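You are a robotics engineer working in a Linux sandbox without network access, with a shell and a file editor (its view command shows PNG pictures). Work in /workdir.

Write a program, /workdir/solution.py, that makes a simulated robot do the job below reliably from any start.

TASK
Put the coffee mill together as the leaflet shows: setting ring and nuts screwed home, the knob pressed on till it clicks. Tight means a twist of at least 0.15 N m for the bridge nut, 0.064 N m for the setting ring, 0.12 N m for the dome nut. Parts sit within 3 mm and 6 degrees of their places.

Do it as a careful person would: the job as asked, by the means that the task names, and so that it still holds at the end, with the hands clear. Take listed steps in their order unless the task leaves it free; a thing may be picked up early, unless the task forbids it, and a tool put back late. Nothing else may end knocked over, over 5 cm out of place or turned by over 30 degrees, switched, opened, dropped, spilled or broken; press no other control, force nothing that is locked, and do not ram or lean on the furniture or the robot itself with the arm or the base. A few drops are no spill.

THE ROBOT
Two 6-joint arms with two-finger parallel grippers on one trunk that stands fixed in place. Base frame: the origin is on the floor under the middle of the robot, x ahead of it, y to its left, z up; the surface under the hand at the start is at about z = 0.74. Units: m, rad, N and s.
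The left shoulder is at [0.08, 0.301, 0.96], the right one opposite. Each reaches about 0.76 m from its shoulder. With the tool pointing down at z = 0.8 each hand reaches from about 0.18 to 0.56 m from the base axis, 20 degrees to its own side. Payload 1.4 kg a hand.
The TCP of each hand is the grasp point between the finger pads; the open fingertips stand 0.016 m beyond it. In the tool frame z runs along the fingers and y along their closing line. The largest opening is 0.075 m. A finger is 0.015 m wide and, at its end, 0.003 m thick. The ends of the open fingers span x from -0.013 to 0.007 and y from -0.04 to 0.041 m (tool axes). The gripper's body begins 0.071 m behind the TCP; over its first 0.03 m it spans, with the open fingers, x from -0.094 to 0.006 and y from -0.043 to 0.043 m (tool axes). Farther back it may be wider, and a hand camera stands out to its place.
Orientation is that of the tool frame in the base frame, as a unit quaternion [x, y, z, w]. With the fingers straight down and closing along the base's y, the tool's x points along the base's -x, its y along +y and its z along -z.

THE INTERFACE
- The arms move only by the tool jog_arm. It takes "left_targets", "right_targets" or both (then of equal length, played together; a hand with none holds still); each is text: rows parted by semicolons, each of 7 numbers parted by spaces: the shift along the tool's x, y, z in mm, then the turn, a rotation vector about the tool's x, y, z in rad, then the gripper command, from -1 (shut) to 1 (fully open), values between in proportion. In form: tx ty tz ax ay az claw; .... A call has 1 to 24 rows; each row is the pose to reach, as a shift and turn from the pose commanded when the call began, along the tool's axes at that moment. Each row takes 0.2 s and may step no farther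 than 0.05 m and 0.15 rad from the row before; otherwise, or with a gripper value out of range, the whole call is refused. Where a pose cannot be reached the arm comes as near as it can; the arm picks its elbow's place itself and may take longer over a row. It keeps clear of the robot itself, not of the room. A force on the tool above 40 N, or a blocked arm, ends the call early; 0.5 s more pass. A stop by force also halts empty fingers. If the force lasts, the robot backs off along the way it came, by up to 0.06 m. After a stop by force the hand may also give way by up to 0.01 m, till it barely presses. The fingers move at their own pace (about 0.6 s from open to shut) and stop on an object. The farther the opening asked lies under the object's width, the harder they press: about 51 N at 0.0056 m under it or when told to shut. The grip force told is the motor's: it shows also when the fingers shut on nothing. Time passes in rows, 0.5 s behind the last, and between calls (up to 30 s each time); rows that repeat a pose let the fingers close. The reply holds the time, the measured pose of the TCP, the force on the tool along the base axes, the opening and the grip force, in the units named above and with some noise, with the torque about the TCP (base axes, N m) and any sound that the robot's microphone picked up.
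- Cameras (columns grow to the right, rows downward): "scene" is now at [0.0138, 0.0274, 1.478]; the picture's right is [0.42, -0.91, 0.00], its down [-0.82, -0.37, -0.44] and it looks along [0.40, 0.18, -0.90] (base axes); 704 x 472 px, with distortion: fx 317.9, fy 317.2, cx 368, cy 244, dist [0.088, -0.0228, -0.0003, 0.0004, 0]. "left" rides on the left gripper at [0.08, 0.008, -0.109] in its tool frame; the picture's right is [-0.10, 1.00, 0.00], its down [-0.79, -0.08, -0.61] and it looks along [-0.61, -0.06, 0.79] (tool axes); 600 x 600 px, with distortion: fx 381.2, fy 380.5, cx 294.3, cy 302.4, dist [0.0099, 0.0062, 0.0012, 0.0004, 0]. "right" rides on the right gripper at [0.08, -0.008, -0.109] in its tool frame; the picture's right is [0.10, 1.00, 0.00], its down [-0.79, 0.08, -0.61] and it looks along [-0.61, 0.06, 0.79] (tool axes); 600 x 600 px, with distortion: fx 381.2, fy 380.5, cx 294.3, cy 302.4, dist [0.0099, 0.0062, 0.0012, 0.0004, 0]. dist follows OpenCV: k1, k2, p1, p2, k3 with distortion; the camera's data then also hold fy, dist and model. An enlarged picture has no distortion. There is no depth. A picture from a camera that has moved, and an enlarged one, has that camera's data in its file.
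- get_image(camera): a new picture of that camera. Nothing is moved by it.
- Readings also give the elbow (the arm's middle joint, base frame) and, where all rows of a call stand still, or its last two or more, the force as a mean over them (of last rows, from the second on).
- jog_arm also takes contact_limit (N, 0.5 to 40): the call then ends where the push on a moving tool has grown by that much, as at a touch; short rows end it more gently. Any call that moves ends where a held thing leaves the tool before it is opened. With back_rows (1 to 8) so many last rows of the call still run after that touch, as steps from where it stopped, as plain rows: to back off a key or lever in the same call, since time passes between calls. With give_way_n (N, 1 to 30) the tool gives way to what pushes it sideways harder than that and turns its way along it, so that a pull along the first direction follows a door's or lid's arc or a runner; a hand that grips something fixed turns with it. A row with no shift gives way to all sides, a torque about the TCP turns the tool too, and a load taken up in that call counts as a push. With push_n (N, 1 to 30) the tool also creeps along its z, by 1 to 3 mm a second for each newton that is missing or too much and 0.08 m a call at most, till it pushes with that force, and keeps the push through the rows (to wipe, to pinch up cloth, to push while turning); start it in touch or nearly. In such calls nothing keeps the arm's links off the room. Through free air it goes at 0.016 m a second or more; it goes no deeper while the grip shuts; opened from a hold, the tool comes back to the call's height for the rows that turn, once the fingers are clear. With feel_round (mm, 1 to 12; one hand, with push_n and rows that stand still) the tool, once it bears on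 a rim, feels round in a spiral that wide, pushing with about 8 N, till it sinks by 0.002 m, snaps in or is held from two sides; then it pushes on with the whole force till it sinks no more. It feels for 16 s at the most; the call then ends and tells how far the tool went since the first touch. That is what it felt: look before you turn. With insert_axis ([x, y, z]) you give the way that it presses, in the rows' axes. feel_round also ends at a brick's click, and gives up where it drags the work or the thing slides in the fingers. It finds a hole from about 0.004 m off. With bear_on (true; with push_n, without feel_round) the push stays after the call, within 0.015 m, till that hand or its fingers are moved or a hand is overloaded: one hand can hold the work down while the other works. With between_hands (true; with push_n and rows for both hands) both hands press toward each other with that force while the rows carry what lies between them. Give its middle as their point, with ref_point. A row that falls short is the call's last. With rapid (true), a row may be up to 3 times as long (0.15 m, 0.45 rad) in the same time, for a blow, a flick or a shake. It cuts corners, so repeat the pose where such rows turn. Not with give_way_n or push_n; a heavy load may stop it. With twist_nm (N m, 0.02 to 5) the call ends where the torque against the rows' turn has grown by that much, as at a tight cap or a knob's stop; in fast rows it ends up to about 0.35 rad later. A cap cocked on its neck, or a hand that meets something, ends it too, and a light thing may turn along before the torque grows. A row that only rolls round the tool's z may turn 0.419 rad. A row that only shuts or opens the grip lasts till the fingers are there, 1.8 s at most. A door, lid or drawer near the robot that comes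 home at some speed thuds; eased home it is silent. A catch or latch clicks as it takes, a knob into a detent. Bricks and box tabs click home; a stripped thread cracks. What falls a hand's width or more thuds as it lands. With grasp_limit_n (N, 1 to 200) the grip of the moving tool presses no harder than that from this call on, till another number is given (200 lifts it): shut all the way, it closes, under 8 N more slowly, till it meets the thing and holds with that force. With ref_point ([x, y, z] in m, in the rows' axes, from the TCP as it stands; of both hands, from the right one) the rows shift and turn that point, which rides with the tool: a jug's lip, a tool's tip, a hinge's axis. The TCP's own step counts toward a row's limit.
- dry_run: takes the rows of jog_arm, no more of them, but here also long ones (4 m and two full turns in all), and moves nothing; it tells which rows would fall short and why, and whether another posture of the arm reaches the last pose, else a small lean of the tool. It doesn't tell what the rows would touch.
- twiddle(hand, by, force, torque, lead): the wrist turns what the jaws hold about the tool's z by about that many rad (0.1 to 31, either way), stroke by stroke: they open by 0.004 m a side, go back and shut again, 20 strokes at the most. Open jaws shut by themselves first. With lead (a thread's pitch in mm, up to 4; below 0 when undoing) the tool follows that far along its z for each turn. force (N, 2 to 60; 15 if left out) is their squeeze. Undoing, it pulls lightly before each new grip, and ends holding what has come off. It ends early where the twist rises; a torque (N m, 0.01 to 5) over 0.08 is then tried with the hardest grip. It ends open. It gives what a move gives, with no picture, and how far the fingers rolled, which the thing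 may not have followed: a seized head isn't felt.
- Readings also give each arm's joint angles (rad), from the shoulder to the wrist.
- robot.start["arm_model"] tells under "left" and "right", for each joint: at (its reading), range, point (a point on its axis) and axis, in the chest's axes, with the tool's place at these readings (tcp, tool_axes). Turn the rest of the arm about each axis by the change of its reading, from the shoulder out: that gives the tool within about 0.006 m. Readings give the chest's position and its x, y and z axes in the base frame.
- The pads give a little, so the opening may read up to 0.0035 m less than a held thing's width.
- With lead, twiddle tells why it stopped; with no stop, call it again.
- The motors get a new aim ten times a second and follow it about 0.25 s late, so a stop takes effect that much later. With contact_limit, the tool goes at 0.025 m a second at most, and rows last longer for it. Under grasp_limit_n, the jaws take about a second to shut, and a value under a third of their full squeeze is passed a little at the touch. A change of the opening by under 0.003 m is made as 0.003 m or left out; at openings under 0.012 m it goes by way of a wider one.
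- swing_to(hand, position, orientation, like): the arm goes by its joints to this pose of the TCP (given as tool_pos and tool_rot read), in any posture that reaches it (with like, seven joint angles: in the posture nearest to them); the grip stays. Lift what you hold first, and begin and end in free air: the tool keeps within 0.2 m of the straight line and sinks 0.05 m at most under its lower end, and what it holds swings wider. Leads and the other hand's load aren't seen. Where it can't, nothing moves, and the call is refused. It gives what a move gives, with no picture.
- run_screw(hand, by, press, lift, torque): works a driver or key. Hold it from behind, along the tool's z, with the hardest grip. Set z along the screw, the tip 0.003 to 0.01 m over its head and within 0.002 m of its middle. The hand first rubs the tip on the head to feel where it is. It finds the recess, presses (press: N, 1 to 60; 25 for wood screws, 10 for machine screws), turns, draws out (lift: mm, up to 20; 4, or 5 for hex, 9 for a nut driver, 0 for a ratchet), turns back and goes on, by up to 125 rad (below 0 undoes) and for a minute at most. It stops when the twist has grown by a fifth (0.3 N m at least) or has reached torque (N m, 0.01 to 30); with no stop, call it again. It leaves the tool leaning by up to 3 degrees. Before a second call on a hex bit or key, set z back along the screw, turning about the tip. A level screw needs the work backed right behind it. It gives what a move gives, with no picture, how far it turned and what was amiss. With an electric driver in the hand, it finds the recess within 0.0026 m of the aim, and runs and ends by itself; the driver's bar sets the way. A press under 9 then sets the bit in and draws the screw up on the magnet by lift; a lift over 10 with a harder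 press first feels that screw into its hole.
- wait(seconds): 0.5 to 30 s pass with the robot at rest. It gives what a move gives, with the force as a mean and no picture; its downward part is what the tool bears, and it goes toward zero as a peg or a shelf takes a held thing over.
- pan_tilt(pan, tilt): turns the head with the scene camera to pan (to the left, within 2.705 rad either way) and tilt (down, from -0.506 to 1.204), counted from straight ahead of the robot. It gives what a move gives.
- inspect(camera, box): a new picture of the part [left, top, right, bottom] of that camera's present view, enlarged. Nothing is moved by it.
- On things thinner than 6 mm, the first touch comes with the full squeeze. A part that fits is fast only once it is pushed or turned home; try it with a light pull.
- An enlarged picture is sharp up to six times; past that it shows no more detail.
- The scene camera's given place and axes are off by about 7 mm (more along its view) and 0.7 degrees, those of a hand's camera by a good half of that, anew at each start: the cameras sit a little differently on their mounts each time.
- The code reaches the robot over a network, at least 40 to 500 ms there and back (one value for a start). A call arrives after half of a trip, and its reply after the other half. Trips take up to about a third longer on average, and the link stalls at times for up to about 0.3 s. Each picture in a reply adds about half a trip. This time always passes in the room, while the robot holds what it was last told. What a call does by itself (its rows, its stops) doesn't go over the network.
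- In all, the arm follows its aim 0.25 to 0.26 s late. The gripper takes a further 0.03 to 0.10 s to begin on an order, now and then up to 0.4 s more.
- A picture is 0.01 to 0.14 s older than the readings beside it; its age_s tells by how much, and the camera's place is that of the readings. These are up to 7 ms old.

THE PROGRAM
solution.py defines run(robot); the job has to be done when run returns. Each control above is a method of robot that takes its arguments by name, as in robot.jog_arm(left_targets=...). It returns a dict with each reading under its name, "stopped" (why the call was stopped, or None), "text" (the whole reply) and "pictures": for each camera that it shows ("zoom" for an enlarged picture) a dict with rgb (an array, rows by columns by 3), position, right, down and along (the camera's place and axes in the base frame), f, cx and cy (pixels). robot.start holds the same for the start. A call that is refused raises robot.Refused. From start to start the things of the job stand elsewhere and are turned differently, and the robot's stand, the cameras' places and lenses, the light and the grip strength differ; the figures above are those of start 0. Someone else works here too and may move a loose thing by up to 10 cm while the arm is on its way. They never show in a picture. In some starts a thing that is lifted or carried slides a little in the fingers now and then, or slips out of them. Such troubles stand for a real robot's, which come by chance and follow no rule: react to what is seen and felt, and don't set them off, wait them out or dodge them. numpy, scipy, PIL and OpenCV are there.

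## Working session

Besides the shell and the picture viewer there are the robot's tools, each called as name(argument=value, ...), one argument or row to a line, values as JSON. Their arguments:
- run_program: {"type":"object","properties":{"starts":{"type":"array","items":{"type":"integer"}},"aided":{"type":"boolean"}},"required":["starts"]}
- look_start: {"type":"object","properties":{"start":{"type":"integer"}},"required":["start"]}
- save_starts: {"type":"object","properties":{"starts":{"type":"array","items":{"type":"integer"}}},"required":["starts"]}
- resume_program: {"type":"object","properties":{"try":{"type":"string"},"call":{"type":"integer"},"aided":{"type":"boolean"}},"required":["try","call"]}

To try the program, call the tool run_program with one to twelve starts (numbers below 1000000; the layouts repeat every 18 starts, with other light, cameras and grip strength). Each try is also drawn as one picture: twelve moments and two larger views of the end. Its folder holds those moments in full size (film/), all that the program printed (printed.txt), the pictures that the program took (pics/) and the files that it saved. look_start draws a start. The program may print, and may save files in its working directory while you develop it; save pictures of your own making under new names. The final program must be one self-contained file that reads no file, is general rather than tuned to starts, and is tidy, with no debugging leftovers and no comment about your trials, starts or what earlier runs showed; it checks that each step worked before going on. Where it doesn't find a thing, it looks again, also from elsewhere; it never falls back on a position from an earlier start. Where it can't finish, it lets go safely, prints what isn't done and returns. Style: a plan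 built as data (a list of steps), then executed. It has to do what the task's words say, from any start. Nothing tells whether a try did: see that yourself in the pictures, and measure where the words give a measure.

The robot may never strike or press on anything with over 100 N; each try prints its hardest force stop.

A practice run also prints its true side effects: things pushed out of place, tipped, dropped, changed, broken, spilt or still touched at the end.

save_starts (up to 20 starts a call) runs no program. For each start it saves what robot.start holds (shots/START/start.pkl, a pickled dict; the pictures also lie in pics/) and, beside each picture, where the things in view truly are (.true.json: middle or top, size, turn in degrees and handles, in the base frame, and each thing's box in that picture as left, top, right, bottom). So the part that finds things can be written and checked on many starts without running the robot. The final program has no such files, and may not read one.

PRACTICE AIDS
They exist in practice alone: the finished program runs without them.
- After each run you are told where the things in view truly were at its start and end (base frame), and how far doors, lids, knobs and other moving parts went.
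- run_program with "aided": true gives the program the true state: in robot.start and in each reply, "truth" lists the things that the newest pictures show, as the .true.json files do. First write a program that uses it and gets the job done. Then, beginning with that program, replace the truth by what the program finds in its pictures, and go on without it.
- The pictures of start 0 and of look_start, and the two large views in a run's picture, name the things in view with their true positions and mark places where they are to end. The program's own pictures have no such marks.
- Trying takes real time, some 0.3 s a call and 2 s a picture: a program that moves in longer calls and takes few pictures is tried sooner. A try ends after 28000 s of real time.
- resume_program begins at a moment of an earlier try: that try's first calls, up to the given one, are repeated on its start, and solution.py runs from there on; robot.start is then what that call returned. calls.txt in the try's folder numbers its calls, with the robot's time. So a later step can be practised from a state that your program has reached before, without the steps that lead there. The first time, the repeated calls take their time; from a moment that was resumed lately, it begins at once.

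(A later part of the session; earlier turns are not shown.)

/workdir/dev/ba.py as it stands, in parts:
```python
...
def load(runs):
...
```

```bash
cd /workdir; cat src/80_hands.py src/85_mill.py src/87_screw.py
```

```text
# ---------------------------------------------------------------- taking up and putting down

class Lost(Trouble):
    """A body is not where it was thought to be."""

    def __init__(self, body, how):
        super().__init__(f'the {body.name} {how}')
        self.body = body


def stood(T, goal, turned):
    """The goal; for a turned body, with the spin that it has at T."""
    return pose(swing(T[:3, 2], goal[:3, 2]) @ T[:3, :3], goal[:3, 3]) if turned else goal


ROUGH = (1.2 * MM, 1.2 * MM, 3 * MM, 0.025, 0.025, 0.025)


class Hands:
    """Moves things about, watching them all the way."""

    def __init__(self, rig, eyes):
        self.rig, self.eyes, self.world, self.belief = rig, eyes, rig.world, rig.world.belief

    def other(self, arm):
        return next(other for other in self.world.arms.values() if other is not arm)

    def take(self, arm, body, grip, tool, squeeze=40):
        """Close the fingers on a body, with the tool at about this pose."""
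        rig, eyes = self.rig, self.eyes
        if body.shape.turned:
            body.respin(yaw_of(inv(body.T) @ tool @ inv(grip.tool)))
        rig.park(self.other(arm))
        rig.travel(arm, arm.solve(tool @ shift(z=-grip.back)), grip.opening)
        if body not in eyes.look(arm):
            raise Lost(body, 'is not where it was')
        for back in (grip.back, grip.back - 0.016):
            rig.glide(arm, body.T @ grip.tool @ shift(z=-back))
            eyes.look(arm, body)
        rig.settle(arm, body.T @ grip.tool @ shift(z=-back), tolerances=ROUGH)
        rig.glide(arm, body.T @ grip.tool @ shift(z=-0.001), pace=0.3)
        eyes.look(arm, body)
        rig.settle(arm, body.T @ grip.tool, tolerances=(1.1 * MM, 1.1 * MM, 0.7 * MM, 0.025, 0.025, 0.025))
        rig.grip(arm, 0.0, squeeze)
        if not -0.0045 < arm.opening - grip.width < 0.003:
            rig.grip(arm, grip.opening)
            rig.glide(arm, arm.T @ shift(z=-grip.back))
            raise Lost(body, 'is not between the fingers')
        body.hand_to(arm)
        arm.load, arm.grip = body, grip
        body.unsettle((0.3 * MM, 1.5 * MM, 0.3 * MM), (0.04, 0.012, 0.04), grip.place[:3, 3])
        self.between_pads(body, grip)
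        if body.kind == 'funnel':
            body.unsettle(0.5 * MM, 0.1, grip.place[:3, 3])

    def between_pads(self, body, grip):
        """The pads centre what they hold, and square up its flat or straight sides."""
        place = self.belief.follow(self.belief.fixed(pose()), body.name) @ grip.place
        axes = place.T[:3, {'knob': [], 'bridge': [2], 'crank': [2]}.get(body.kind, [0, 2])].T
        self.belief.observe(np.vstack([place.J[1], np.cross(axes, (0, 1, 0)) @ place.J[3:]]),
                            -np.r_[place.T[1, 3], axes[:, 1]], [0.25 * MM] + [0.015] * len(axes))

    def watch(self, arm, least=300):
        """Look at what an arm holds and at what is around it. The body may have slid in the fingers, or out."""
        body, eyes = arm.load, self.eyes
        if arm.opening < arm.grip.width * 0.5 - 0.001:
            body.hand_to(None)
            arm.load = None
            raise Lost(body, 'has slipped out of the fingers')
        view = eyes.picture(arm.hand, apply(body.T, body.shape.corners), least)
        eyes.follow_slide(view, body, arm.grip.place[:3, 3])
        return eyes.take_in(view)

    def lift(self, arm, height):
        self.rig.glide(arm, shift(z=height) @ arm.T, pace=0.4)
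        arm.load.unsettle(0.2 * MM, 0.015, arm.grip.place[:3, 3])
        self.watch(arm, 200)

    def carry(self, arm, T):
        """Bring the held body to about this pose."""
        try:
            self.rig.travel(arm, arm.solve(T @ inv(arm.load.local)))
        finally:
            self.watch(arm, 600)

    def hold_at(self, arm, station):
        """The best of a station's poses for what an arm holds."""
        body, grip = arm.load, copy.copy(arm.grip)
        grip.tool = inv(body.local)
        holds = Holds(self.world, arm, station, [grip], self.world.obstacles(arm, arms=False))
        at = holds.best()
        if at is None:
            raise Trouble(f'the {body.name} cannot be put there as it is held')
        return station.poses[at[0]]

    def let_go(self, arm, parent=None, fall=0.0):
        body, grip = arm.load, arm.grip
        body.hand_to(parent)
        arm.load = None
        self.rig.grip(arm, grip.opening)
        self.belief.values[body.name] = shift(z=-fall) @ body.local
        body.unsettle((0.7 * MM, 0.7 * MM, 1.5 * MM), 0.03)
        self.rig.glide(arm, arm.T @ shift(z=-grip.back), pace=0.4)
        return self.eyes.look(arm, body).get(body)

    def put_down(self, arm, station):
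        rig, body = self.rig, arm.load
        goal = self.hold_at(arm, station)
        self.carry(arm, shift(*station.way) @ goal)
        for height, pace in ((0.004, 0.4), (-0.002, 0.15)):
            rig.glide(arm, shift(z=height) @ goal @ inv(body.local), pace=pace)
        self.let_go(arm)
        if goal[2, 2] > 0.99 and body.kind != 'crank':
            body.level_at(goal[2, 3])

    def fetch(self, body, station):
        """Get hold of a body in a way that will do at the station, changing hands or grips if need be."""
        for _ in range(5):
            arm, grip, tool, stop = route(self.world, body, station)
            self.take(arm, body, grip, tool)
            self.lift(arm, 0.025)
            if stop is station:
                return arm
            self.put_down(arm, stop)
        raise Trouble(f'no good hold on the {body.name}')
# ---------------------------------------------------------------- the steps of the job

@dataclasses.dataclass
class Step:
    """One thing to do with one part. Heights are in mm over the case's foot, x in mm along the bridge.

    The part goes down along its guide, past the mouths (where it first meets something narrow) to its seat, and is
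    let go drop above that. A threaded part stops at first by thread short of its seat, and takes torque (N m).
    What is held by the other hand meanwhile keeps the spindle from turning along."""
    action: str
    name: str
    seat: float = 0.0
    mouths: tuple = ()
    guide: str = 'case'
    x: float = 0.0
    drop: float = 0.0
    thread: float = 0.0
    torque: float = 0.0
    held: str = ''


class Mill:
    """Puts parts onto the mill."""

    def __init__(self, hands):
        self.hands, self.rig, self.eyes, self.world = hands, hands.rig, hands.eyes, hands.world
        self.case = self.world['case']

    def place(self, step, height):
        """The pose on a step's axis at this height."""
        case = self.case.T
        if step.guide == 'case':
            return case @ shift(step.x * MM, 0, height * MM)
        guide = self.world[step.guide].T
        return guide @ shift(z=(case[2, 3] + height * MM - guide[2, 3]) / guide[2, 2])

    def offset(self, step):
        """How far a part is from its seat: sideways and upward (mm), and its tilt (degrees)."""
        T = inv(self.place(step, step.seat)) @ self.world[step.name].T
        return norm(T[:2, 3]) / MM, T[2, 3] / MM, np.degrees(angle(T[:3, 2], UP))

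    def bring(self, step, count):
        """Fetch a part and hold it over its place, turned in one of count ways. Returns the arm and the part's goal
        as a function of height."""
        body, hands = self.world[step.name], self.hands
        end = step.seat + step.thread + step.drop
        station = Station(spun(self.case.T @ shift(step.x * MM, 0, end * MM), count),
                          UP * (step.mouths[0] + 14 - end) * MM, 1.0, care=8)
        arm = hands.fetch(body, station)
        chosen = hands.hold_at(arm, station)
        spin = inv(self.case.T) @ chosen
        hands.carry(arm, shift(*station.way) @ chosen)

        def goal(height):
            place = self.place(step, height)
            return stood(body.T, place, True) if body.shape.turned else pose((self.case.T @ spin)[:3, :3], place[:3, 3])
        return arm, goal

    def line_up(self, arm, goal):
        """Bring the held part to a goal that is worked out anew from each look."""
        body = arm.load
        self.rig.glide(arm, goal() @ inv(body.local), pace=0.3)
        for _ in range(4):
            self.hands.watch(arm)
            if norm(gap(body.T, goal())[:2]) < 0.6 * MM:
                break
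            self.rig.settle(arm, goal(), body.local)

    def enter(self, arm, goal, mouth, lowest):
        """Pass a mouth. Where the part meets the rim instead, it is lifted and tried a little to one side."""
        body, depth = arm.load, min(6, mouth - lowest)
        for x, y in ((0, 0), (0, 0), (0.9, 0), (-0.9, 0), (0, 0.9), (0, -0.9)):
            aside = shift(x * MM, y * MM)
            self.line_up(arm, lambda: aside @ goal(mouth + 2.5))
            self.rig.glide(arm, aside @ goal(mouth - depth) @ inv(body.local), pace=0.1)
            if gap(body.T, goal(mouth))[2] > 0.35 * depth * MM:
                return
            body.unsettle(0.4 * MM, 0.03, arm.grip.place[:3, 3])
        raise Trouble(f'the {body.name} does not go on')

    def lower(self, step):
        """Lower a part onto its seat, or onto the start of its thread."""
        body = self.world[step.name]
        arm, goal = self.bring(step, 24 if body.shape.turned else 2)
        lowest = step.seat + step.thread + step.drop - 2
        for mouth in step.mouths:
            self.enter(arm, goal, mouth, lowest - 1)
        self.rig.glide(arm, goal(lowest) @ inv(body.local), pace=0.15)
        self.hands.watch(arm)
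        self.release(arm, step)

    def release(self, arm, step):
        body, rest = arm.load, step.seat + step.thread
        fall = max(self.offset(step)[1] - step.thread, 0) * MM
        if step.guide == 'spindle':
            self.world['spindle'].unsettle((0.3 * MM, 0.3 * MM, 0.1 * MM), 0.005)
        if not self.hands.let_go(arm, self.case, min(fall, 0.006)):
            raise Lost(body, 'is not seen on its seat')
        aside, above, tilt = self.offset(step)
        if aside > 2.6 or above > step.thread + 2 or tilt > 5 + step.thread:
            raise Trouble(f'the {body.name} does not sit right')
        if not step.thread:
            body.level_at(rest * MM, 0.3 * MM)

    def screw(self, step):
        Screwing(self, step).run()
# Where the other hand holds a part against the turning (mm), how wide it is there, and the squeeze (N).
STEADY = {'setting ring': ((0, 0, 2.5), 35.0, 13), 'crank': ((82, 0, 20), 5.4, 30)}


class Screwing:
    """The left hand runs a threaded part down in strokes, with a grip that slips at the seat, and then tightens it.

    The setting ring is held still instead, and the spindle is turned backward into it."""

    def __init__(self, mill, step):
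        self.mill, self.rig, self.eyes, self.world, self.step = mill, mill.rig, mill.eyes, mill.world, step
        self.arm, self.helper = self.world.arms['left'], self.world.arms['right']
        self.body = self.world[step.name]
        self.backward = step.held == step.name
        self.sense = -1 if self.backward else 1
        self.width = 0.006 if self.backward else 2 * self.body.shape.high[0]
        self.squeeze = 200 if self.backward else 0.3 / self.width
        self.opening = self.width + 0.011
        T = self.tool(0)
        self.rolls = np.arange(-24, 25) * 0.1 - inverse(self.arm.hand, T)[5]
        self.tools = np.array([T @ turn(z=roll) for roll in self.rolls])
        self.reached = np.array([leeway(self.arm.solve(tool)) > 0.08 for tool in self.tools])
        things = self.world.obstacles(self.arm, mill.case, arms=False)
        self.reached = self.clear_of(things[things[:, 2] > T[2, 3] - TIP + 0.003])
        self.first, self.last = self.widest(self.reached)

    def tool(self, roll):
        """The tool's pose for a stroke, at this roll."""
        step = self.step
        above = np.clip(self.mill.offset(step)[1], 0, step.thread + 1)
        place = self.mill.place(step, step.seat + (above + 11 if self.backward else max(above + 1, 3.4))) @ shift(z=TIP)
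        return pose(swing(UP, place[:3, 2]) @ DOWN[:3, :3], place[:3, 3]) @ turn(z=roll)

    def clear_of(self, obstacles):
        """Which rolls are reached with the hand clear of these obstacles."""
        def clear(tool):
            fingers, rest = self.world.clearance(self.arm.hand, tool, self.opening, obstacles, floor=False)
            return fingers > 0.002 and rest > 0.012
        return np.array([reached and clear(tool) for tool, reached in zip(self.tools, self.reached)])

    def widest(self, free):
        """The longest stroke within the free rolls: where it begins and ends."""
        runs = [list(run) for good, run in itertools.groupby(range(len(free)), free.__getitem__) if good]
        best = max(runs, key=len, default=[0])[::self.sense]
        return self.rolls[best[0]], self.rolls[best[-1]]

    def steady(self):
        """Hold a part from the side with the other hand, so that as long a stroke as may be stays free."""
        helper, body = self.helper, self.world[self.step.held]
        point, width, squeeze = STEADY[body.kind]
        place = pose(None, apply(body.T, np.array(point) * MM))
        grips = [Grip(body, pose(), width, 7, pitch, 0) for pitch in np.radians((-89, -83, -77, -68, 50, 58, 66))]
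        for grip in grips:
            grip.cost, grip.back = 0.0, 0.04
        holds = Holds(self.world, helper, Station(spun(place, 24), 0 * UP), grips, self.world.obstacles(helper, arms=False))
        strokes = {}
        while (at := holds.best()) not in strokes:
            if at is None:
                raise Trouble(f'the {body.name} cannot be held from the side')
            strokes[at] = self.widest(self.clear_of(helper.skin(helper.solve(holds.tools[at]), width * MM)))
            holds.costs[at] += 6 / (abs(np.ptp(strokes[at])) + 0.3) - 1.3
        self.first, self.last = strokes[at]
        grip = grips[at[1]]
        spin = inv(place) @ holds.tools[at]

        def tool(back=0.0):
            return pose(None, apply(body.T, np.array(point) * MM)) @ spin @ shift(z=-back)

        self.rig.park(self.arm)
        self.rig.travel(helper, helper.solve(tool(grip.back)), grip.opening)
        for back in (grip.back, 0.02, 0.0):
            self.rig.glide(helper, tool(back), pace=0.4)
            self.eyes.look(helper)
            self.rig.settle(helper, tool(back), tolerances=(2 * MM, 2 * MM, 1.5 * MM, 0.04, 0.04, 0.04))
        self.rig.grip(helper, 0.0, squeeze)
        if abs(helper.opening - grip.width) > 0.004:
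            raise Lost(body, 'is not between the fingers')

    def rolled(self):
        middle = (self.first + self.last) / 2
        return middle + yaw_of(inv(self.tool(middle)) @ self.arm.T)

    def roll(self, to, pitch=0.0):
        now = self.rolled()
        rolls = np.linspace(now, to, int(abs(to - now)) + 2)[1:]
        return self.rig.glide(self.arm, *(self.tool(roll) @ shift(z=pitch * abs(roll - now) / (2 * np.pi)) for roll in rolls),
                              pace=1.7, rapid=True)

    def regrip(self, roll, squeeze):
        rig, arm, body = self.rig, self.arm, self.body
        if not arm.asked:
            rig.grip(arm, self.opening, relaxed=True)
            self.roll(roll)
        body.unsettle((0.2 * MM, 0.2 * MM, 0.8 * MM), 0.01)
        self.world['spindle'].unsettle((0.2 * MM, 0.2 * MM, 0.3 * MM), 0.003)
        self.mill.case.unsettle((0.5 * MM, 0.5 * MM, 0), (0, 0, 0.008))
        self.eyes.take_in(self.eyes.picture(arm.hand, apply(body.T, body.shape.corners), 300))
        rig.settle(arm, self.tool(roll), tolerances=(1.5 * MM, 1.5 * MM, 1.3 * MM, 0.03, 0.03, 0.06))
        rig.grip(arm, 0.0, squeeze)
        if abs(arm.opening - self.width) > 0.0045:
            raise Lost(body, 'is not between the fingers')

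    def twist(self):
        """The torque that the tool puts on the part (N m), less the wrist's own friction."""
        return self.sense * self.rig.reply[self.arm.hand + '_ft_torque'][2] - STICKING[5] * STIFFNESS[5]

    def tighten(self):
        """Turn on in small steps with the hardest grip, bearing down. Tells whether the torque was reached."""
        rig, arm, twists = self.rig, self.arm, [0.0]
        self.regrip(self.first, 200)
        T, down = forward(arm.hand, arm.q), jacobian(arm.hand, arm.q)[2] * (0 if self.step.held else -4) / STIFFNESS
        for roll in np.arange(0.02, min(abs(self.last - self.first), 0.9), 0.035):
            rig.command(arm, [inverse(arm.hand, T @ turn(z=self.sense * roll)) + down] * 2)
            twists.append(self.twist())
            if np.mean(twists[-2:]) > self.step.torque:
                return True
            if roll > 0.25 and max(twists) < 0.06:
                break
        return False

    def strokes(self):
        rig, arm, body = self.rig, self.arm, self.body
        stroke = abs(self.last - self.first)
        if stroke < 0.5:
            raise Trouble(f'the {body.name} is out of reach')
        rig.travel(arm, arm.solve(shift(z=0.035) @ self.tool(self.first)), self.opening)
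        if body not in self.eyes.look(arm):
            raise Lost(body, 'is not on its thread')
        rig.glide(arm, self.tool(self.first), pace=0.3)
        for _ in range(int(STROKES / stroke)):
            self.regrip(self.first, self.squeeze)
            whole = self.roll(self.last, 0.0 if self.backward else 1.0 * MM)
            if self.backward:
                rig.press(self.helper, -3 * UP, rows=1)
            stiff = not whole or self.twist() + self.sense * arm.lead[5] * STIFFNESS[5] > 0.21
            if stiff and self.tighten():
                return
        raise Trouble(f'the {body.name} does not get tight')

    def withdraw(self, arm, opening):
        if not arm.asked:
            self.rig.grip(arm, opening, relaxed=True)
            self.rig.glide(arm, arm.T @ shift(z=-0.04), pace=0.4)

    def run(self):
        body, step = self.body, self.step
        try:
            if step.held:
                self.steady()
            else:
                self.rig.park(self.helper)
            self.strokes()
        finally:
            self.withdraw(self.arm, self.opening)
            self.withdraw(self.helper, self.helper.opening + 0.014)
        self.mill.case.unsettle((1.5 * MM, 1.5 * MM, 0), (0, 0, 0.02))
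        body.unsettle((0.2 * MM, 0.2 * MM, 1.5 * MM), 0.01)
        self.eyes.look(self.arm, body)
        if self.mill.offset(step)[1] > 2.5:
            raise Trouble(f'the {body.name} is tight before it is home')


STROKES = 50
```

```bash
cd /workdir; cat dev/hooks.py dev/surv.py dev/exp10.py dev/build.py; cat dev/lg.sh dev/sl.sh
```

```text
# ======================= DEV ONLY
import pickle, time, os, json
np.set_printoptions(precision=2, suppress=True, linewidth=220)
TRUE_NAMES={'mill case':'case','grounds drawer':'drawer','burr spindle':'spindle','mill funnel':'funnel','bearing bridge':'bridge','spindle bush':'bush','mill crank':'crank','crank knob':'knob','crank parts board':'right board','burr parts board':'left board','mill leaflet':'leaflet'}
class Dev:
    n=0; t=0; truth={}; out=None; calls=[]; world=None; cpu0=time.process_time(); draw=True
def log(*a):
    if Dev.out is None: Dev.out=open('log.txt','w')
    print(f'{Dev.n:4d} {Dev.t:6.1f}',*a,file=Dev.out,flush=True)
def say(*a): log(*a); print(Dev.n,*a)
def mm(g): return np.r_[g[:3]*1e3,np.degrees(g[3:])]
def note_truth(r):
    seen={}
    for t in r.get('truth') or []: seen.setdefault(TRUE_NAMES.get(t['name'],t['name']),[]).append(dict(t,n=Dev.n))
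    Dev.truth.update(seen)
class Spy:
    def __init__(s,robot): s.r=robot; s.start=robot.start; s.Refused=robot.Refused; note_truth(robot.start)
    def __getattr__(s,name):
        def f(**k):
            Dev.n+=1
            try: r=getattr(s.r,name)(**k)
            except s.Refused as e: log('REFUSED',name,e); Dev.calls.append(dict(n=Dev.n,name=name,args=k,refused=str(e))); raise
            Dev.t=r.get('t',Dev.t); note_truth(r)
            w=Dev.world
            Dev.calls.append(dict(n=Dev.n,name=name,args=k,reply={a:b for a,b in r.items() if a not in('pictures','text')},before={h:(a.q.copy(),a.aim.copy()) for h,a in w.arms.items()} if w else None))
            odd={a:b for a,b in r.items() if b is not None and a not in('text','pictures','truth','t','chest position','chest axes','head pan, tilt') and not a.startswith(('left_','right_')) and 'joints allow' not in a}
            if odd and name not in('inspect','get_image'): log('  ',name,odd)
            return r
        return f
def true_gap(body):
    ts=Dev.truth.get(body.kind)
    if not ts: return ''
    T=body.T; c=apply(T,body.shape.centre); t=min(ts,key=lambda t:norm(t['centre']-c))
    if t['n']!=Dev.n: return ''
    d=(c-t['centre'])*1e3
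    return f"err {d[0]:.1f} {d[1]:.1f} {d[2]:.1f} tilt {np.degrees(angle(T[:3,2],UP)):.1f}/{t['tilt']}"+('' if body.shape.turned else f" yaw {np.degrees(wrap(yaw_of(T)-np.radians(t['yaw']))):.1f}")
def overlay(view,traces,name):
    im=(255*(view.rgb/255)**.65).astype(np.uint8)
    for fit,ok in traces:
        if fit is None: continue
        tr=fit.trace
        if not len(tr.points): continue
        px=view.pixels(apply(fit.T,tr.points)); hits=getattr(fit,'hits',np.zeros(len(px)))
        if len(hits)!=len(px): hits=np.zeros(len(px))
        for x,h in zip(px,hits): cv2.circle(im,tuple(np.rint(x*16).astype(int)),12,((0,255,0) if h>.4 else (0,160,255)) if ok else (255,0,255),-1,cv2.LINE_AA,4)
    os.makedirs('ov',exist_ok=True); cv2.imwrite(f'ov/{name}.jpg',im[...,::-1],[cv2.IMWRITE_JPEG_QUALITY,88])
_match=match
def match(view,shape,T,doubt,others,*a,**k):
    fit=_match(view,shape,T,doubt,others,*a,**k); Dev.fit=fit; Dev.args=(T,doubt); return fit
_measure=Eyes.measure
def measure(self,view,body,blinds,*a,**k):
    Dev.fit=None; r=_measure(self,view,body,blinds,*a,**k); f=Dev.fit
    if f is not None:
        view.__dict__.setdefault('traces',[]).append((f,r is not None))
        view.__dict__.setdefault('cases',[]).append(dict(name=body.name,kind=body.kind,T=Dev.args[0],doubt=Dev.args[1],fit=f.T,q=f.quality,ok=r is not None))
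        log(f"      {'+' if r else '-'} {body.name:14s} n{len(f.trace.points):3d} q{f.quality:.2f} s{getattr(f,'surprise',0):4.1f} mv",mm(gap(Dev.args[0],f.T)).round(1),true_gap(body))
    return r
Eyes.measure=measure
def snapshot(view):
    w=Dev.world; os.makedirs('snap',exist_ok=True)
    pickle.dump(dict(n=Dev.n,camera=view.camera,T=view.T,cases=view.__dict__.get('cases',[]),bodies={b.name:b.T for b in w.known()},arms={h:(a.T,a.opening,a.q) for h,a in w.arms.items()},truth={k:v for k,v in Dev.truth.items() if v[0]['n']==Dev.n}),open(f'snap/{Dev.n:04d}.pkl','wb'))
_take=Eyes.take_in
def take_in(self,view,*a,**k):
    log('   look',view.camera,f'f{view.f:.0f}'); r=_take(self,view,*a,**k)
    if Dev.draw: overlay(view,view.__dict__.get('traces',[]),f'{Dev.n:04d}')
    snapshot(view); return r
Eyes.take_in=take_in
_ff=Eyes.find_fingers
def find_fingers(self,arm):
    _ff(self,arm); f=Dev.fit; log('fingers',arm.hand,f'q{f.quality:.2f}',mm(gap(arm.mount,self.belief.values[arm.hand+' camera']))); overlay(f.trace.view,[(f,True)],f'{Dev.n:04d}')
Eyes.find_fingers=find_fingers
_settle=Rig.settle
def settle(self,arm,goal,point=pose(),*a,**k):
    n=Dev.n; g=mm(gap(arm.T@point,goal)); r=_settle(self,arm,goal,point,*a,**k); log('   settle',r,Dev.n-n,g.round(1),'->',mm(gap(arm.T@point,goal)).round(1)); return r
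Rig.settle=settle
def put_from_truth(world,things):
    nuts=0
    for t in things:
        name=TRUE_NAMES.get(t['name'],t['name'])
        if name=='bridge nut': nuts+=1; name+=f' {nuts}'
        if name not in world.bodies: continue
        b=world[name]; R=rot([0,0,np.radians(t['yaw'])]); c=np.array(t['centre'])
        T=pose(R,[c[0],c[1],t['foot_top_z'][0]]) if name in BOARDS else pose(R,c-R@b.shape.centre)
        if t['tilt'] not in (0,180): continue
        b.put(T,spread(.002,.002,.0003,.001,.001,.02))
def finish():
    pickle.dump(Dev.calls,open('calls.pkl','wb')); say('cpu',round(time.process_time()-Dev.cpu0),'t',Dev.t)
def guarded(f):
    def run(robot):
        import traceback
        try: f(Spy(robot))
        except Exception: log(traceback.format_exc()); print(traceback.format_exc()[-200:])
        finish()
    return run
def checkpoint(w,eyes,extra=None):
    os.makedirs('ck',exist_ok=True); nm=lambda p: None if p is None else getattr(p,'hand',None) or p.name
    pickle.dump(dict(n=Dev.n,values=w.belief.values,slots=w.belief.slots,P=w.belief.P,bodies={b.name:(b.known,nm(b.parent)) for b in w.bodies.values()},
        arms={h:dict({k:getattr(a,k) for k in('q','aim','lead','opening','asked','mount')},load=nm(a.load),grip=a.grip and a.grip.__dict__) for h,a in w.arms.items()},
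        whole={c:{k:x for k,x in v.__dict__.items() if k not in('rgb','tone','traces','cases')} for c,v in eyes.whole.items()},extra=extra),open(f'ck/{Dev.n}.pkl','wb')); log('CHECKPOINT',Dev.n,extra)
def restore(robot,path):
    d=pickle.load(open(path,'rb')); real=robot.start; robot.start=pickle.load(open('/workdir/shots/0/start.pkl','rb')); Dev.n=d['n']
    w=Dev.world=World(robot.start); rig=Rig(robot,w); eyes=Eyes(rig); robot.start=rig.reply=real
    w.belief.values,w.belief.slots,w.belief.P=d['values'],d['slots'],d['P']; get=lambda n: None if n is None else w.arms.get(n) or w[n]
    for n,(k,p) in d['bodies'].items(): w[n].known,w[n].parent=k,get(p)
    for h,a in d['arms'].items():
        w.arms[h].__dict__.update(a); w.arms[h].load=get(a['load'])
        if a['grip']: g=w.arms[h].grip=Grip.__new__(Grip); g.__dict__.update(a['grip'])
    for c,v in d['whole'].items(): eyes.whole[c].__dict__.update(v)
    return w,rig,eyes,d['extra']
_route=route
def route(world,body,goal,*a,**k):
    t=time.process_time(); r=_route(world,body,goal,*a,**k); arm,grip,tool,stop=r
    log('ROUTE',body.name,arm.hand,f'lean {np.degrees(angle(tool[:3,2],-UP)):.0f}','direct' if stop is goal else stop.poses[0][:3,3],inverse(arm.hand,tool),f'{time.process_time()-t:.1f}s'); return r
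_take_body=Hands.take
def take(self,arm,body,grip,*a,**k):
    _take_body(self,arm,body,grip,*a,**k); log('took',body.name,arm.opening,self.rig.reply[arm.hand+'_grasp_force'],mm(gap(inv(grip.tool),body.local)).round(1))
Hands.take=take
def tr(kind): return [(t['centre'],t['yaw'],t['tilt']) for t in Dev.truth.get(kind,[]) if t['n']>Dev.n-4]
def wrap_log(cls,name,f):
    old=getattr(cls,name)
    def new(self,*a,**k):
        r=old(self,*a,**k); f(self,r,*a,**k); return r
    setattr(cls,name,new)
def stat(rig,arm):
    r=rig.reply; return 'Mz',r[arm.hand+'_ft_torque'][2],'F',np.array(r[arm.hand+'_force']),'lead',(arm.lead*1e3).round(0),'open',arm.opening,r[arm.hand+'_grasp_force']
wrap_log(Screwing,'twist',lambda s,r: log('TWIST',round(r,2),*stat(s.rig,s.arm)))
wrap_log(Screwing,'roll',lambda s,r,to,pitch=0: pitch and log('ROLL',r,round(s.last-s.first,1),*stat(s.rig,s.arm)))
wrap_log(Screwing,'regrip',lambda s,r,*a: log('OVER',np.array(s.mill.offset(s.step)),[t for k in(s.body.kind,'spindle','case') for t in [[(round(x['centre'][2]*1e3),x['yaw']) for x in Dev.truth.get(k,[])]]]))
wrap_log(Mill,'line_up',lambda s,r,arm,goal: log('LINED',arm.load.name,mm(gap(arm.load.T,goal())).round(1),'z',round((inv(s.case.T)@arm.load.T)[2,3]*1e3,1)))
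wrap_log(Mill,'enter',lambda s,r,arm,goal,mouth,*a: log('PASSED',mouth,mm(gap(arm.load.T,goal(mouth))).round(1),*stat(s.rig,arm)))
wrap_log(Hands,'let_go',lambda s,r,arm,*a: log('LETGO',r and round(r.quality,2)))
for _n in('lower','screw'): wrap_log(Mill,_n,lambda s,r,step: log('DONE',step.action,step.name,np.array(s.offset(step)),tr(s.world[step.name].kind)))
_fs=Eyes.follow_slide
def follow_slide(self,view,body,pinch):
    P=self.belief.P.copy(); _fs(self,view,body,pinch)
    if np.abs(P-self.belief.P).max()>0: log('SLIDE?',body.name)
Eyes.follow_slide=follow_slide
def survey_truth(robot,rig,eyes,w):
    for arm in w.arms.values():
        eyes.find_fingers(arm)
        rig.swing(arm,np.array([-SIDES[arm.hand]*1.5,-0.1,1.85,1.3,0,0]))
    rig.call('pan_tilt',pan=.15,tilt=1.05)
    v=eyes.picture('scene'); eyes.whole['scene']=v
    pts=np.array([(x,y,.75) for x in(.15,.72) for y in(-.5,.78)]); px=np.clip(v.project(pts),0,v.size); lo,hi=px.min(0),px.max(0)
    size=v.size/(1400/v.f); n=np.ceil((hi-lo)/size/.97).astype(int)
    things={}
    for x in np.linspace(lo[0],hi[0]-size[0],n[0]):
        for y in np.linspace(lo[1],hi[1]-size[1],n[1]):
            r=robot.inspect(camera='scene',box=[int(x),int(y),int(x+size[0]),int(y+size[1])])
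            for t in r.get('truth',[]): things[t['name'],tuple(np.round(t['centre'],2))]=t
    json.dump(list(things.values()),open('things.json','w'))
    put_from_truth(w,things.values())
def force(rig,arm): return np.array(rig.reply[arm.hand+'_force'])
_steady=Screwing.steady
def steady(self):
    t=time.process_time(); _steady(self); log('STEADY',self.first,self.last,self.helper.q,'lean',np.degrees(angle(self.helper.T[:3,2],-UP)),self.helper.opening,time.process_time()-t); checkpoint(self.world,self.eyes,'held')
Screwing.steady=steady
@guarded
def run(robot):
    w,rig,eyes,_=restore(robot,'/workdir/runs/018_start14/ck/724.pkl'); h=Hands(rig,eyes); m=Mill(h); arm=w.arms['left']
    for st in [Step('screw','setting ring',127.5,guide='spindle',thread=5.5,torque=.13,held='setting ring')]:
        getattr(m,st.action)(st); checkpoint(w,eyes,st.name)
import sys, glob
# python3 dev/build.py [dev files...]  -> solution.py
parts=[open(f).read().strip('\n') for f in sorted(glob.glob('/workdir/src/*.py'))]+[open(f).read() for f in sys.argv[1:]]
open('/workdir/solution.py','w').write('\n\n\n'.join(parts)+'\n')
#!/bin/bash
# lg.sh run from to [all] : log without the per-body lines unless all
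f=$(ls -d /workdir/runs/$1*/ | tail -1)log.txt
awk -v a=$2 -v b=$3 '($1+0>=a && $1+0<=b) || $1!~/^[0-9]+$/' $f | if [ -z "$4" ]; then grep -v '^ *[0-9]* *[0-9.]*       + \|look [lrs]'; else grep -E "$4"; fi | cut -c1-${W:-190} | sed 's/  */ /g'
#!/bin/bash
# short log: sl.sh run from to [regex]
W=${W:-170} /workdir/dev/lg.sh $1 ${2:-0} ${3:-99999} "${4:-ROLL|OVER|TWIST|DONE|PASSED|ROUTE|SLIDE|stopped|sound|CHECK|took|LETGO|Trace|File|Error|Trouble|Lost|TROUBLE}" | sed 's/F \[[^]]*\] lead \[.* \([-0-9]*\)\.\] open/l6 \1/'
```

```bash
cd /workdir; ls runs/ | tail -8; dev/sl.sh 020 860 1000 | head -70; tail -5 runs/020*/calls.txt | cut -c1-200
```

```text
013_start3
014_start3
015_start14
016_start14
017_start14
018_start14
019_start14
020_start14
 862 1604.8 OVER [0.58 3.42 0.51] [[(873, -106.0)], [(846, -83.0)], [(804, -109.0)]]
 864 1608.5 TWIST 0.01 Mz -0.08 l6 -0 0.0048 57.7
 876 1621.7 OVER [0.65 3.42 0.47] [[(873, -106.0)], [(846, 7.0)], [(804, -109.0)]]
 878 1625.3 TWIST 0.02 Mz -0.09 l6 -7 0.0048 58.2
 885 1633.9 OVER [0.35 3.43 0.45] [[(873, -106.0)], [(846, 97.0)], [(804, -109.0)]]
 887 1637.6 TWIST 0.04 Mz -0.11 l6 -1 0.0048 57.7
 899 1651.0 OVER [0.48 3.43 0.52] [[(872, -106.0)], [(845, -172.0)], [(804, -109.0)]]
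 901 1654.5 TWIST 0.09 Mz -0.16 l6 -8 0.0048 58.3
 908 1663.1 OVER [0.53 3.43 0.54] [[(872, -106.0)], [(845, -85.0)], [(804, -109.0)]]
 910 1666.6 TWIST 0.16 Mz -0.23 l6 -21 0.005 58.5
 918 1676.3 OVER [0.51 1.55 0.81] [[(872, -34.0)], [(845, -5.0)], [(804, -109.0)]]
 919 1678.0 TWIST 0.03 Mz -0.1 l6 -3 0.0048 58.2
 920 1679.1 TWIST 0.05 Mz -0.12 l6 -12 0.0048 58.1
 921 1680.3 TWIST 0.04 Mz -0.11 l6 -19 0.0048 58.3
 922 1681.4 TWIST 0.07 Mz -0.14 l6 -18 0.0048 57.9
 923 1682.6 TWIST 0.09 Mz -0.16 l6 -17 0.0048 58.3
 924 1683.8 TWIST 0.03 Mz -0.1 l6 -17 0.0048 57.8
 925 1684.9 TWIST 0.03 Mz -0.1 l6 -11 0.0048 58.0
 926 1686.1 TWIST 0.04 Mz -0.11 l6 -14 0.0048 58.2
 927 1687.2 TWIST 0.05 Mz -0.12 l6 -12 0.0048 58.3
 928 1688.4 TWIST 0.0 Mz -0.07 l6 -5 0.0048 57.6
 929 1689.6 TWIST 0.02 Mz -0.09 l6 -9 0.0048 57.8
 930 1690.7 TWIST 0.0 Mz -0.07 l6 -7 0.0048 58.1
 931 1691.9 TWIST 0.0 Mz -0.07 l6 -2 0.0048 57.3
 932 1693.1 TWIST 0.0 Mz -0.07 l6 -11 0.0048 58.4
 933 1694.3 TWIST 0.02 Mz -0.09 l6 -13 0.0048 58.5
 934 1695.7 TWIST 0.01 Mz -0.08 l6 -5 0.0048 57.8
 935 1696.9 TWIST 0.06 Mz -0.13 l6 -15 0.0048 57.2
 936 1698.0 TWIST 0.08 Mz -0.15 l6 -15 0.0048 57.7
 937 1699.2 TWIST 0.09 Mz -0.16 l6 -14 0.0048 57.7
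 938 1700.3 TWIST 0.09 Mz -0.16 l6 -15 0.0048 57.7
 939 1701.5 TWIST 0.05 Mz -0.12 l6 -12 0.0048 58.5
 940 1702.7 TWIST 0.05 Mz -0.12 l6 -10 0.0048 57.9
 941 1703.8 TWIST 0.05 Mz -0.12 l6 -10 0.0048 57.8
 942 1705.0 TWIST 0.04 Mz -0.11 l6 -5 0.0048 58.2
 943 1706.1 TWIST 0.04 Mz -0.11 l6 -9 0.0048 58.1
 944 1707.3 TWIST -0.01 Mz -0.06 l6 -11 0.0048 58.2
 951 1715.5 OVER [0.59 2.39 0.44] [[(872, 28.0)], [(846, 58.0)], [(804, -110.0)]]
 953 1719.0 TWIST 0.0 Mz -0.07 l6 3 0.0069 58.0
 961 1728.7 OVER [0.78 2.34 0.26] [[(872, 108.0)], [(845, 138.0)], [(804, -110.0)]]
 963 1732.4 TWIST -0.04 Mz -0.03 l6 4 0.0069 57.9
 971 1742.7 OVER [0.86 1.74 0.38] [[(872, 159.0)], [(845, -174.0)], [(804, -110.0)]]
 973 1746.3 TWIST -0.03 Mz -0.04 l6 -1 0.0048 57.8
 980 1754.8 OVER [0.82 1.85 0.32] [[(872, -114.0)], [(845, -84.0)], [(804, -110.0)]]
 982 1758.5 TWIST -0.04 Mz -0.03 l6 1 0.0048 58.1
 990 1768.3 OVER [0.88 1.41 0.24] [[(872, -24.0)], [(845, 5.0)], [(804, -110.0)]]
 992 1771.9 TWIST -0.06 Mz -0.01 l6 2 0.0048 57.9
 999 1780.4 OVER [0.9 1.71 0.39] [[(872, 66.0)], [(845, 96.0)], [(804, -110.0)]]
 File "solution.py", line 1985, in run
 File "solution.py", line 2062, in run
 File "solution.py", line 2016, in new
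 File "solution.py", line 1727, in screw
 File "solution.py", line 1881, in run
 File "solution.py", line 1867, in strokes
 raise Trouble(f'the {body.name} does not get tight')
<run_path>.Trouble: the setting ring does not get tight
1128 1950.1 s jog_arm
1129 1952.3 s jog_arm
1130 1953.5 s jog_arm
1131 1954.6 s jog_arm
1132 1957.0 s jog_arm
```

```bash
cd /workdir; python3 - <<'E'
import pickle,numpy as np
c=pickle.load(open('runs/020_start14/calls.pkl','rb'))
for x in c:
    if x['n'] in (736,750,780,820,860,890,900,902,909,910,911,915,918,925,935,944,953,965,1000,1100):
        r=x.get('reply',{})
        if 'right_width' in r: print(x['n'],x['name'],r['right_width'],r['right_grasp_force'],r['right_tool_pos'],r['right_force'],r['left_tool_pos'])
E
ls runs/020_start14/ov | tr '\n' ' ' | cut -c1-400; cat runs/020_start14/printed.txt | tail -5
```

```text
736 jog_arm 0.0355 16.2 [0.2929, 0.1403, 0.8959] [-0.6, -1.2, 1.6] [0.0702, 0.5217, 1.0008]
750 jog_arm 0.0355 15.8 [0.2917, 0.1402, 0.894] [-0.2, 0.4, 5.9] [0.3057, 0.1408, 0.8986]
780 jog_arm 0.0355 15.6 [0.2913, 0.1398, 0.8925] [1.0, 0.8, 5.7] [0.305, 0.143, 0.8976]
820 jog_arm 0.0351 13.9 [0.2908, 0.1392, 0.8909] [2.2, 1.3, 5.0] [0.3038, 0.1383, 0.8976]
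860 jog_arm 0.0347 11.0 [0.2903, 0.1391, 0.8896] [1.5, 0.8, 4.3] [0.3044, 0.1401, 0.8962]
890 jog_arm 0.0347 10.6 [0.29, 0.1391, 0.8886] [1.1, 1.0, 3.4] [0.3026, 0.1415, 0.8964]
900 jog_arm 0.0347 11.3 [0.2898, 0.1392, 0.8883] [1.3, 0.8, 3.0] [0.3066, 0.1364, 0.8987]
902 jog_arm 0.0347 11.1 [0.2898, 0.1392, 0.8882] [1.5, -0.1, 3.9] [0.3058, 0.1361, 0.8987]
909 jog_arm 0.0349 10.6 [0.2892, 0.1377, 0.8823] [-0.1, -0.1, 3.6] [0.3063, 0.1375, 0.8981]
910 jog_arm 0.0349 10.1 [0.2891, 0.1377, 0.8821] [-0.2, -0.3, 2.1] [0.3064, 0.1374, 0.8981]
911 jog_arm 0.0349 10.1 [0.2891, 0.1377, 0.8819] [0.8, -0.3, 3.6] [0.3058, 0.1372, 0.8978]
915 jog_arm 0.0348 9.6 [0.2892, 0.1375, 0.8818] [1.0, -0.5, 3.4] [0.3055, 0.14, 0.8964]
918 jog_arm 0.0347 9.8 [0.2893, 0.1375, 0.8814] [1.2, -0.7, 3.4] [0.308, 0.1401, 0.8957]
925 jog_arm 0.0331 8.5 [0.289, 0.1356, 0.8767] [1.9, -0.4, 3.5] [0.3074, 0.1395, 0.8962]
935 jog_arm 0.033 11.2 [0.2889, 0.1356, 0.8767] [3.0, 0.2, 3.7] [0.3068, 0.139, 0.8964]
944 jog_arm 0.0329 11.0 [0.2889, 0.1356, 0.8766] [2.6, 0.3, 5.2] [0.3075, 0.1388, 0.8965]
953 jog_arm 0.0329 9.9 [0.2887, 0.1355, 0.8763] [1.7, -1.3, 4.4] [0.3066, 0.1379, 0.8982]
965 jog_arm 0.0325 8.9 [0.2886, 0.1356, 0.8762] [1.9, -0.9, 5.6] [0.304, 0.1382, 0.8976]
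1000 jog_arm 0.0321 9.6 [0.2879, 0.1354, 0.875] [1.7, 0.8, 3.3] [0.306, 0.1378, 0.8975]
1100 jog_arm 0.0321 8.7 [0.2874, 0.1348, 0.873] [0.8, 0.3, 6.5] [0.3066, 0.1396, 0.8978]
0728.jpg 0731.jpg 0733.jpg 0738.jpg 0740.jpg 0748.jpg 0758.jpg 0768.jpg 0781.jpg 0792.jpg 0802.jpg 0811.jpg 0822.jpg 0832.jpg 0841.jpg 0850.jpg 0859.jpg 0868.jpg 0882.jpg 0891.jpg 0905.jpg 0914.jpg 0948.jpg 0957.jpg 0967.jpg 0977.jpg 0986.jpg 0996.jpg 1005.jpg 1016.jpg 1026.jpg 1035.jpg 1043.jpg 1051.jpg 1065.jpg 1075.jpg 1085.jpg 1094.jpg 1105.jpg 1116.jpg 
  File "solution.py", line 1867, in strokes
    raise Trouble(f'the {body.name} does not get tight')
<run_path>.Trouble: the setting ring does not get tight

1132 cpu 18 t 1957.0
```

```bash
cd /workdir; cat dev/lay2.py; python3 dev/lay2.py; cat dev/exp6.py | head -40; ls shots | tr '\n' ' '
```

```text
import json,numpy as np
def things(s):
    th={}
    for c in ('scene','left','right'):
        for t in json.load(open(f'/workdir/shots/{s}/pics/000_{c}.true.json'))['things']: th[(t['name'],tuple(t['centre']))]=t
    return list(th.values())
if __name__=='__main__':
  for s in range(18):
    T=things(s); c=[t for t in T if t['name']=='mill case'][0]; p=np.array(c['centre'][:2]); y=np.radians(c['yaw'])
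    dl=np.linalg.norm(p-(.06,.3)); dr=np.linalg.norm(p-(.06,-.3)); o=np.array([np.sin(y),-np.cos(y)])
    st=max(np.linalg.norm(p+k*.051*np.array([np.cos(y),np.sin(y)])-(.06,.3)) for k in(-1,1))
    print(s,p,'yaw',round(c['yaw']),f'L{dl:.2f} R{dr:.2f} stud{st:.2f} open',np.round(o,1),' '.join(f"{t['name'].split()[-1]}:{t['tilt']}" for t in T if t['tilt'] and 'knob' not in t['name']))
0 [0.363 0.273] yaw 85 L0.30 R0.65 stud0.31 open [ 1.  -0.1] burr:21
1 [0.369 0.241] yaw -130 L0.31 R0.62 stud0.34 open [-0.8  0.6] burr:17
2 [0.319 0.157] yaw 70 L0.30 R0.53 stud0.31 open [ 0.9 -0.3] drawer:9 burr:17 funnel:13 nut:39 nut:39
3 [0.362 0.096] yaw -84 L0.36 R0.50 stud0.40 open [-1.  -0.1] nut:180
4 [0.274 0.14 ] yaw -73 L0.27 R0.49 stud0.31 open [-1.  -0.3] drawer:7 bush:90
5 [0.411 0.076] yaw 166 L0.42 R0.51 stud0.47 open [0.2 1. ] funnel:13 bush:180
6 [0.435 0.115] yaw -113 L0.42 R0.56 stud0.42 open [-0.9  0.4] spindle:97 funnel:16
7 [0.39 0.01] yaw -103 L0.44 R0.45 stud0.47 open [-1.   0.2] nut:44
8 [0.344 0.054] yaw -13 L0.38 R0.45 stud0.42 open [-0.2 -1. ] drawer:8 spindle:97 nut:86
9 [0.426 0.083] yaw 133 L0.43 R0.53 stud0.47 open [0.7 0.7] drawer:7 funnel:21
10 [0.498 0.117] yaw 74 L0.47 R0.60 stud0.48 open [ 1.  -0.3] 
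11 [0.368 0.23 ] yaw 133 L0.32 R0.61 stud0.36 open [0.7 0.7] drawer:7
12 [0.419 0.003] yaw 86 L0.47 R0.47 stud0.50 open [ 1.  -0.1] drawer:8 funnel:18
13 [0.473 0.107] yaw -105 L0.46 R0.58 stud0.47 open [-1.   0.3] drawer:8 spindle:99 nut:45 nut:86
14 [0.307 0.142] yaw -108 L0.29 R0.51 stud0.31 open [-1.   0.3] drawer:7
15 [0.393 0.212] yaw 165 L0.34 R0.61 stud0.40 open [0.3 1. ] funnel:12 ring:24
16 [0.345 0.068] yaw -127 L0.37 R0.47 stud0.37 open [-0.8  0.6] burr:28
17 [0.348 0.205] yaw -102 L0.30 R0.58 stud0.31 open [-1.   0.2] drawer:8
@guarded
def run(robot):
    w=Dev.world=World(robot.start); rig=Rig(robot,w); eyes=Eyes(rig); arm=w.arms['left']; R=[]
    rig.swing(w.arms['right'],np.array([-1.5,-0.1,1.85,1.3,0,0]))
    T=pose(rot([0,0,-.3])@np.diag([-1.,1,-1]),(.38,.12,.91)); q0=inverse('left',T); rig.swing(arm,q0)
    def go(tag,aims,pic=False):
        rig.command(arm,aims); r=rig.reply; d=dict(tag=tag,aim=aims[-1],pos=np.array(r['left_tool_pos']),ja=joint_angles('left',r['left_joint angles']),t=r['t'])
        if pic: v=robot.inspect(camera='left',box=[280,280,320,320])['pictures']['zoom']; d['q']=inverse('left',camera_pose(v)@inv(arm.mount))
        R.append(d)
    for j in range(6):
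        s=STICKING[j]*2+.004; st=s/8
        for k in list(range(1,9))+list(range(7,-9,-1))+list(range(-7,1)): go(('stair',j),[q0+np.eye(6)[j]*k*st])
    rng=np.random.default_rng(0)
    for k in range(8):
        c=q0+rng.normal(size=6)*.002
        go(('degauss',),[c+STICKING*a*(-1)**i for i,a in enumerate(np.linspace(1.8,.5,12))]+[c],True)
    for k in range(8):
        c=q0+rng.normal(size=6)*.002
        go(('degauss2',),[c+STICKING*a*(-1)**i for i,a in enumerate(np.linspace(1.6,.6,10)) for _ in range(2)]+[c],True)
    way=np.array([1,1,1,-1,1,1.])
    for n,amp in((3,.008),(6,.008),(6,.02)):
      for k in range(6):
        c=q0+rng.normal(size=6)*.002
        go(('ilc',n,amp),[c-way*(STICKING+amp)]*2+[c+way*(STICKING*.85-amp*(1-u)) for u in np.linspace(0,1,n+1)],True)
    pickle.dump((q0,R),open('fr.pkl','wb'))
0 1 10 11 12 13 14 15 16 17 2 3 4 5 6 7 8 9 
```

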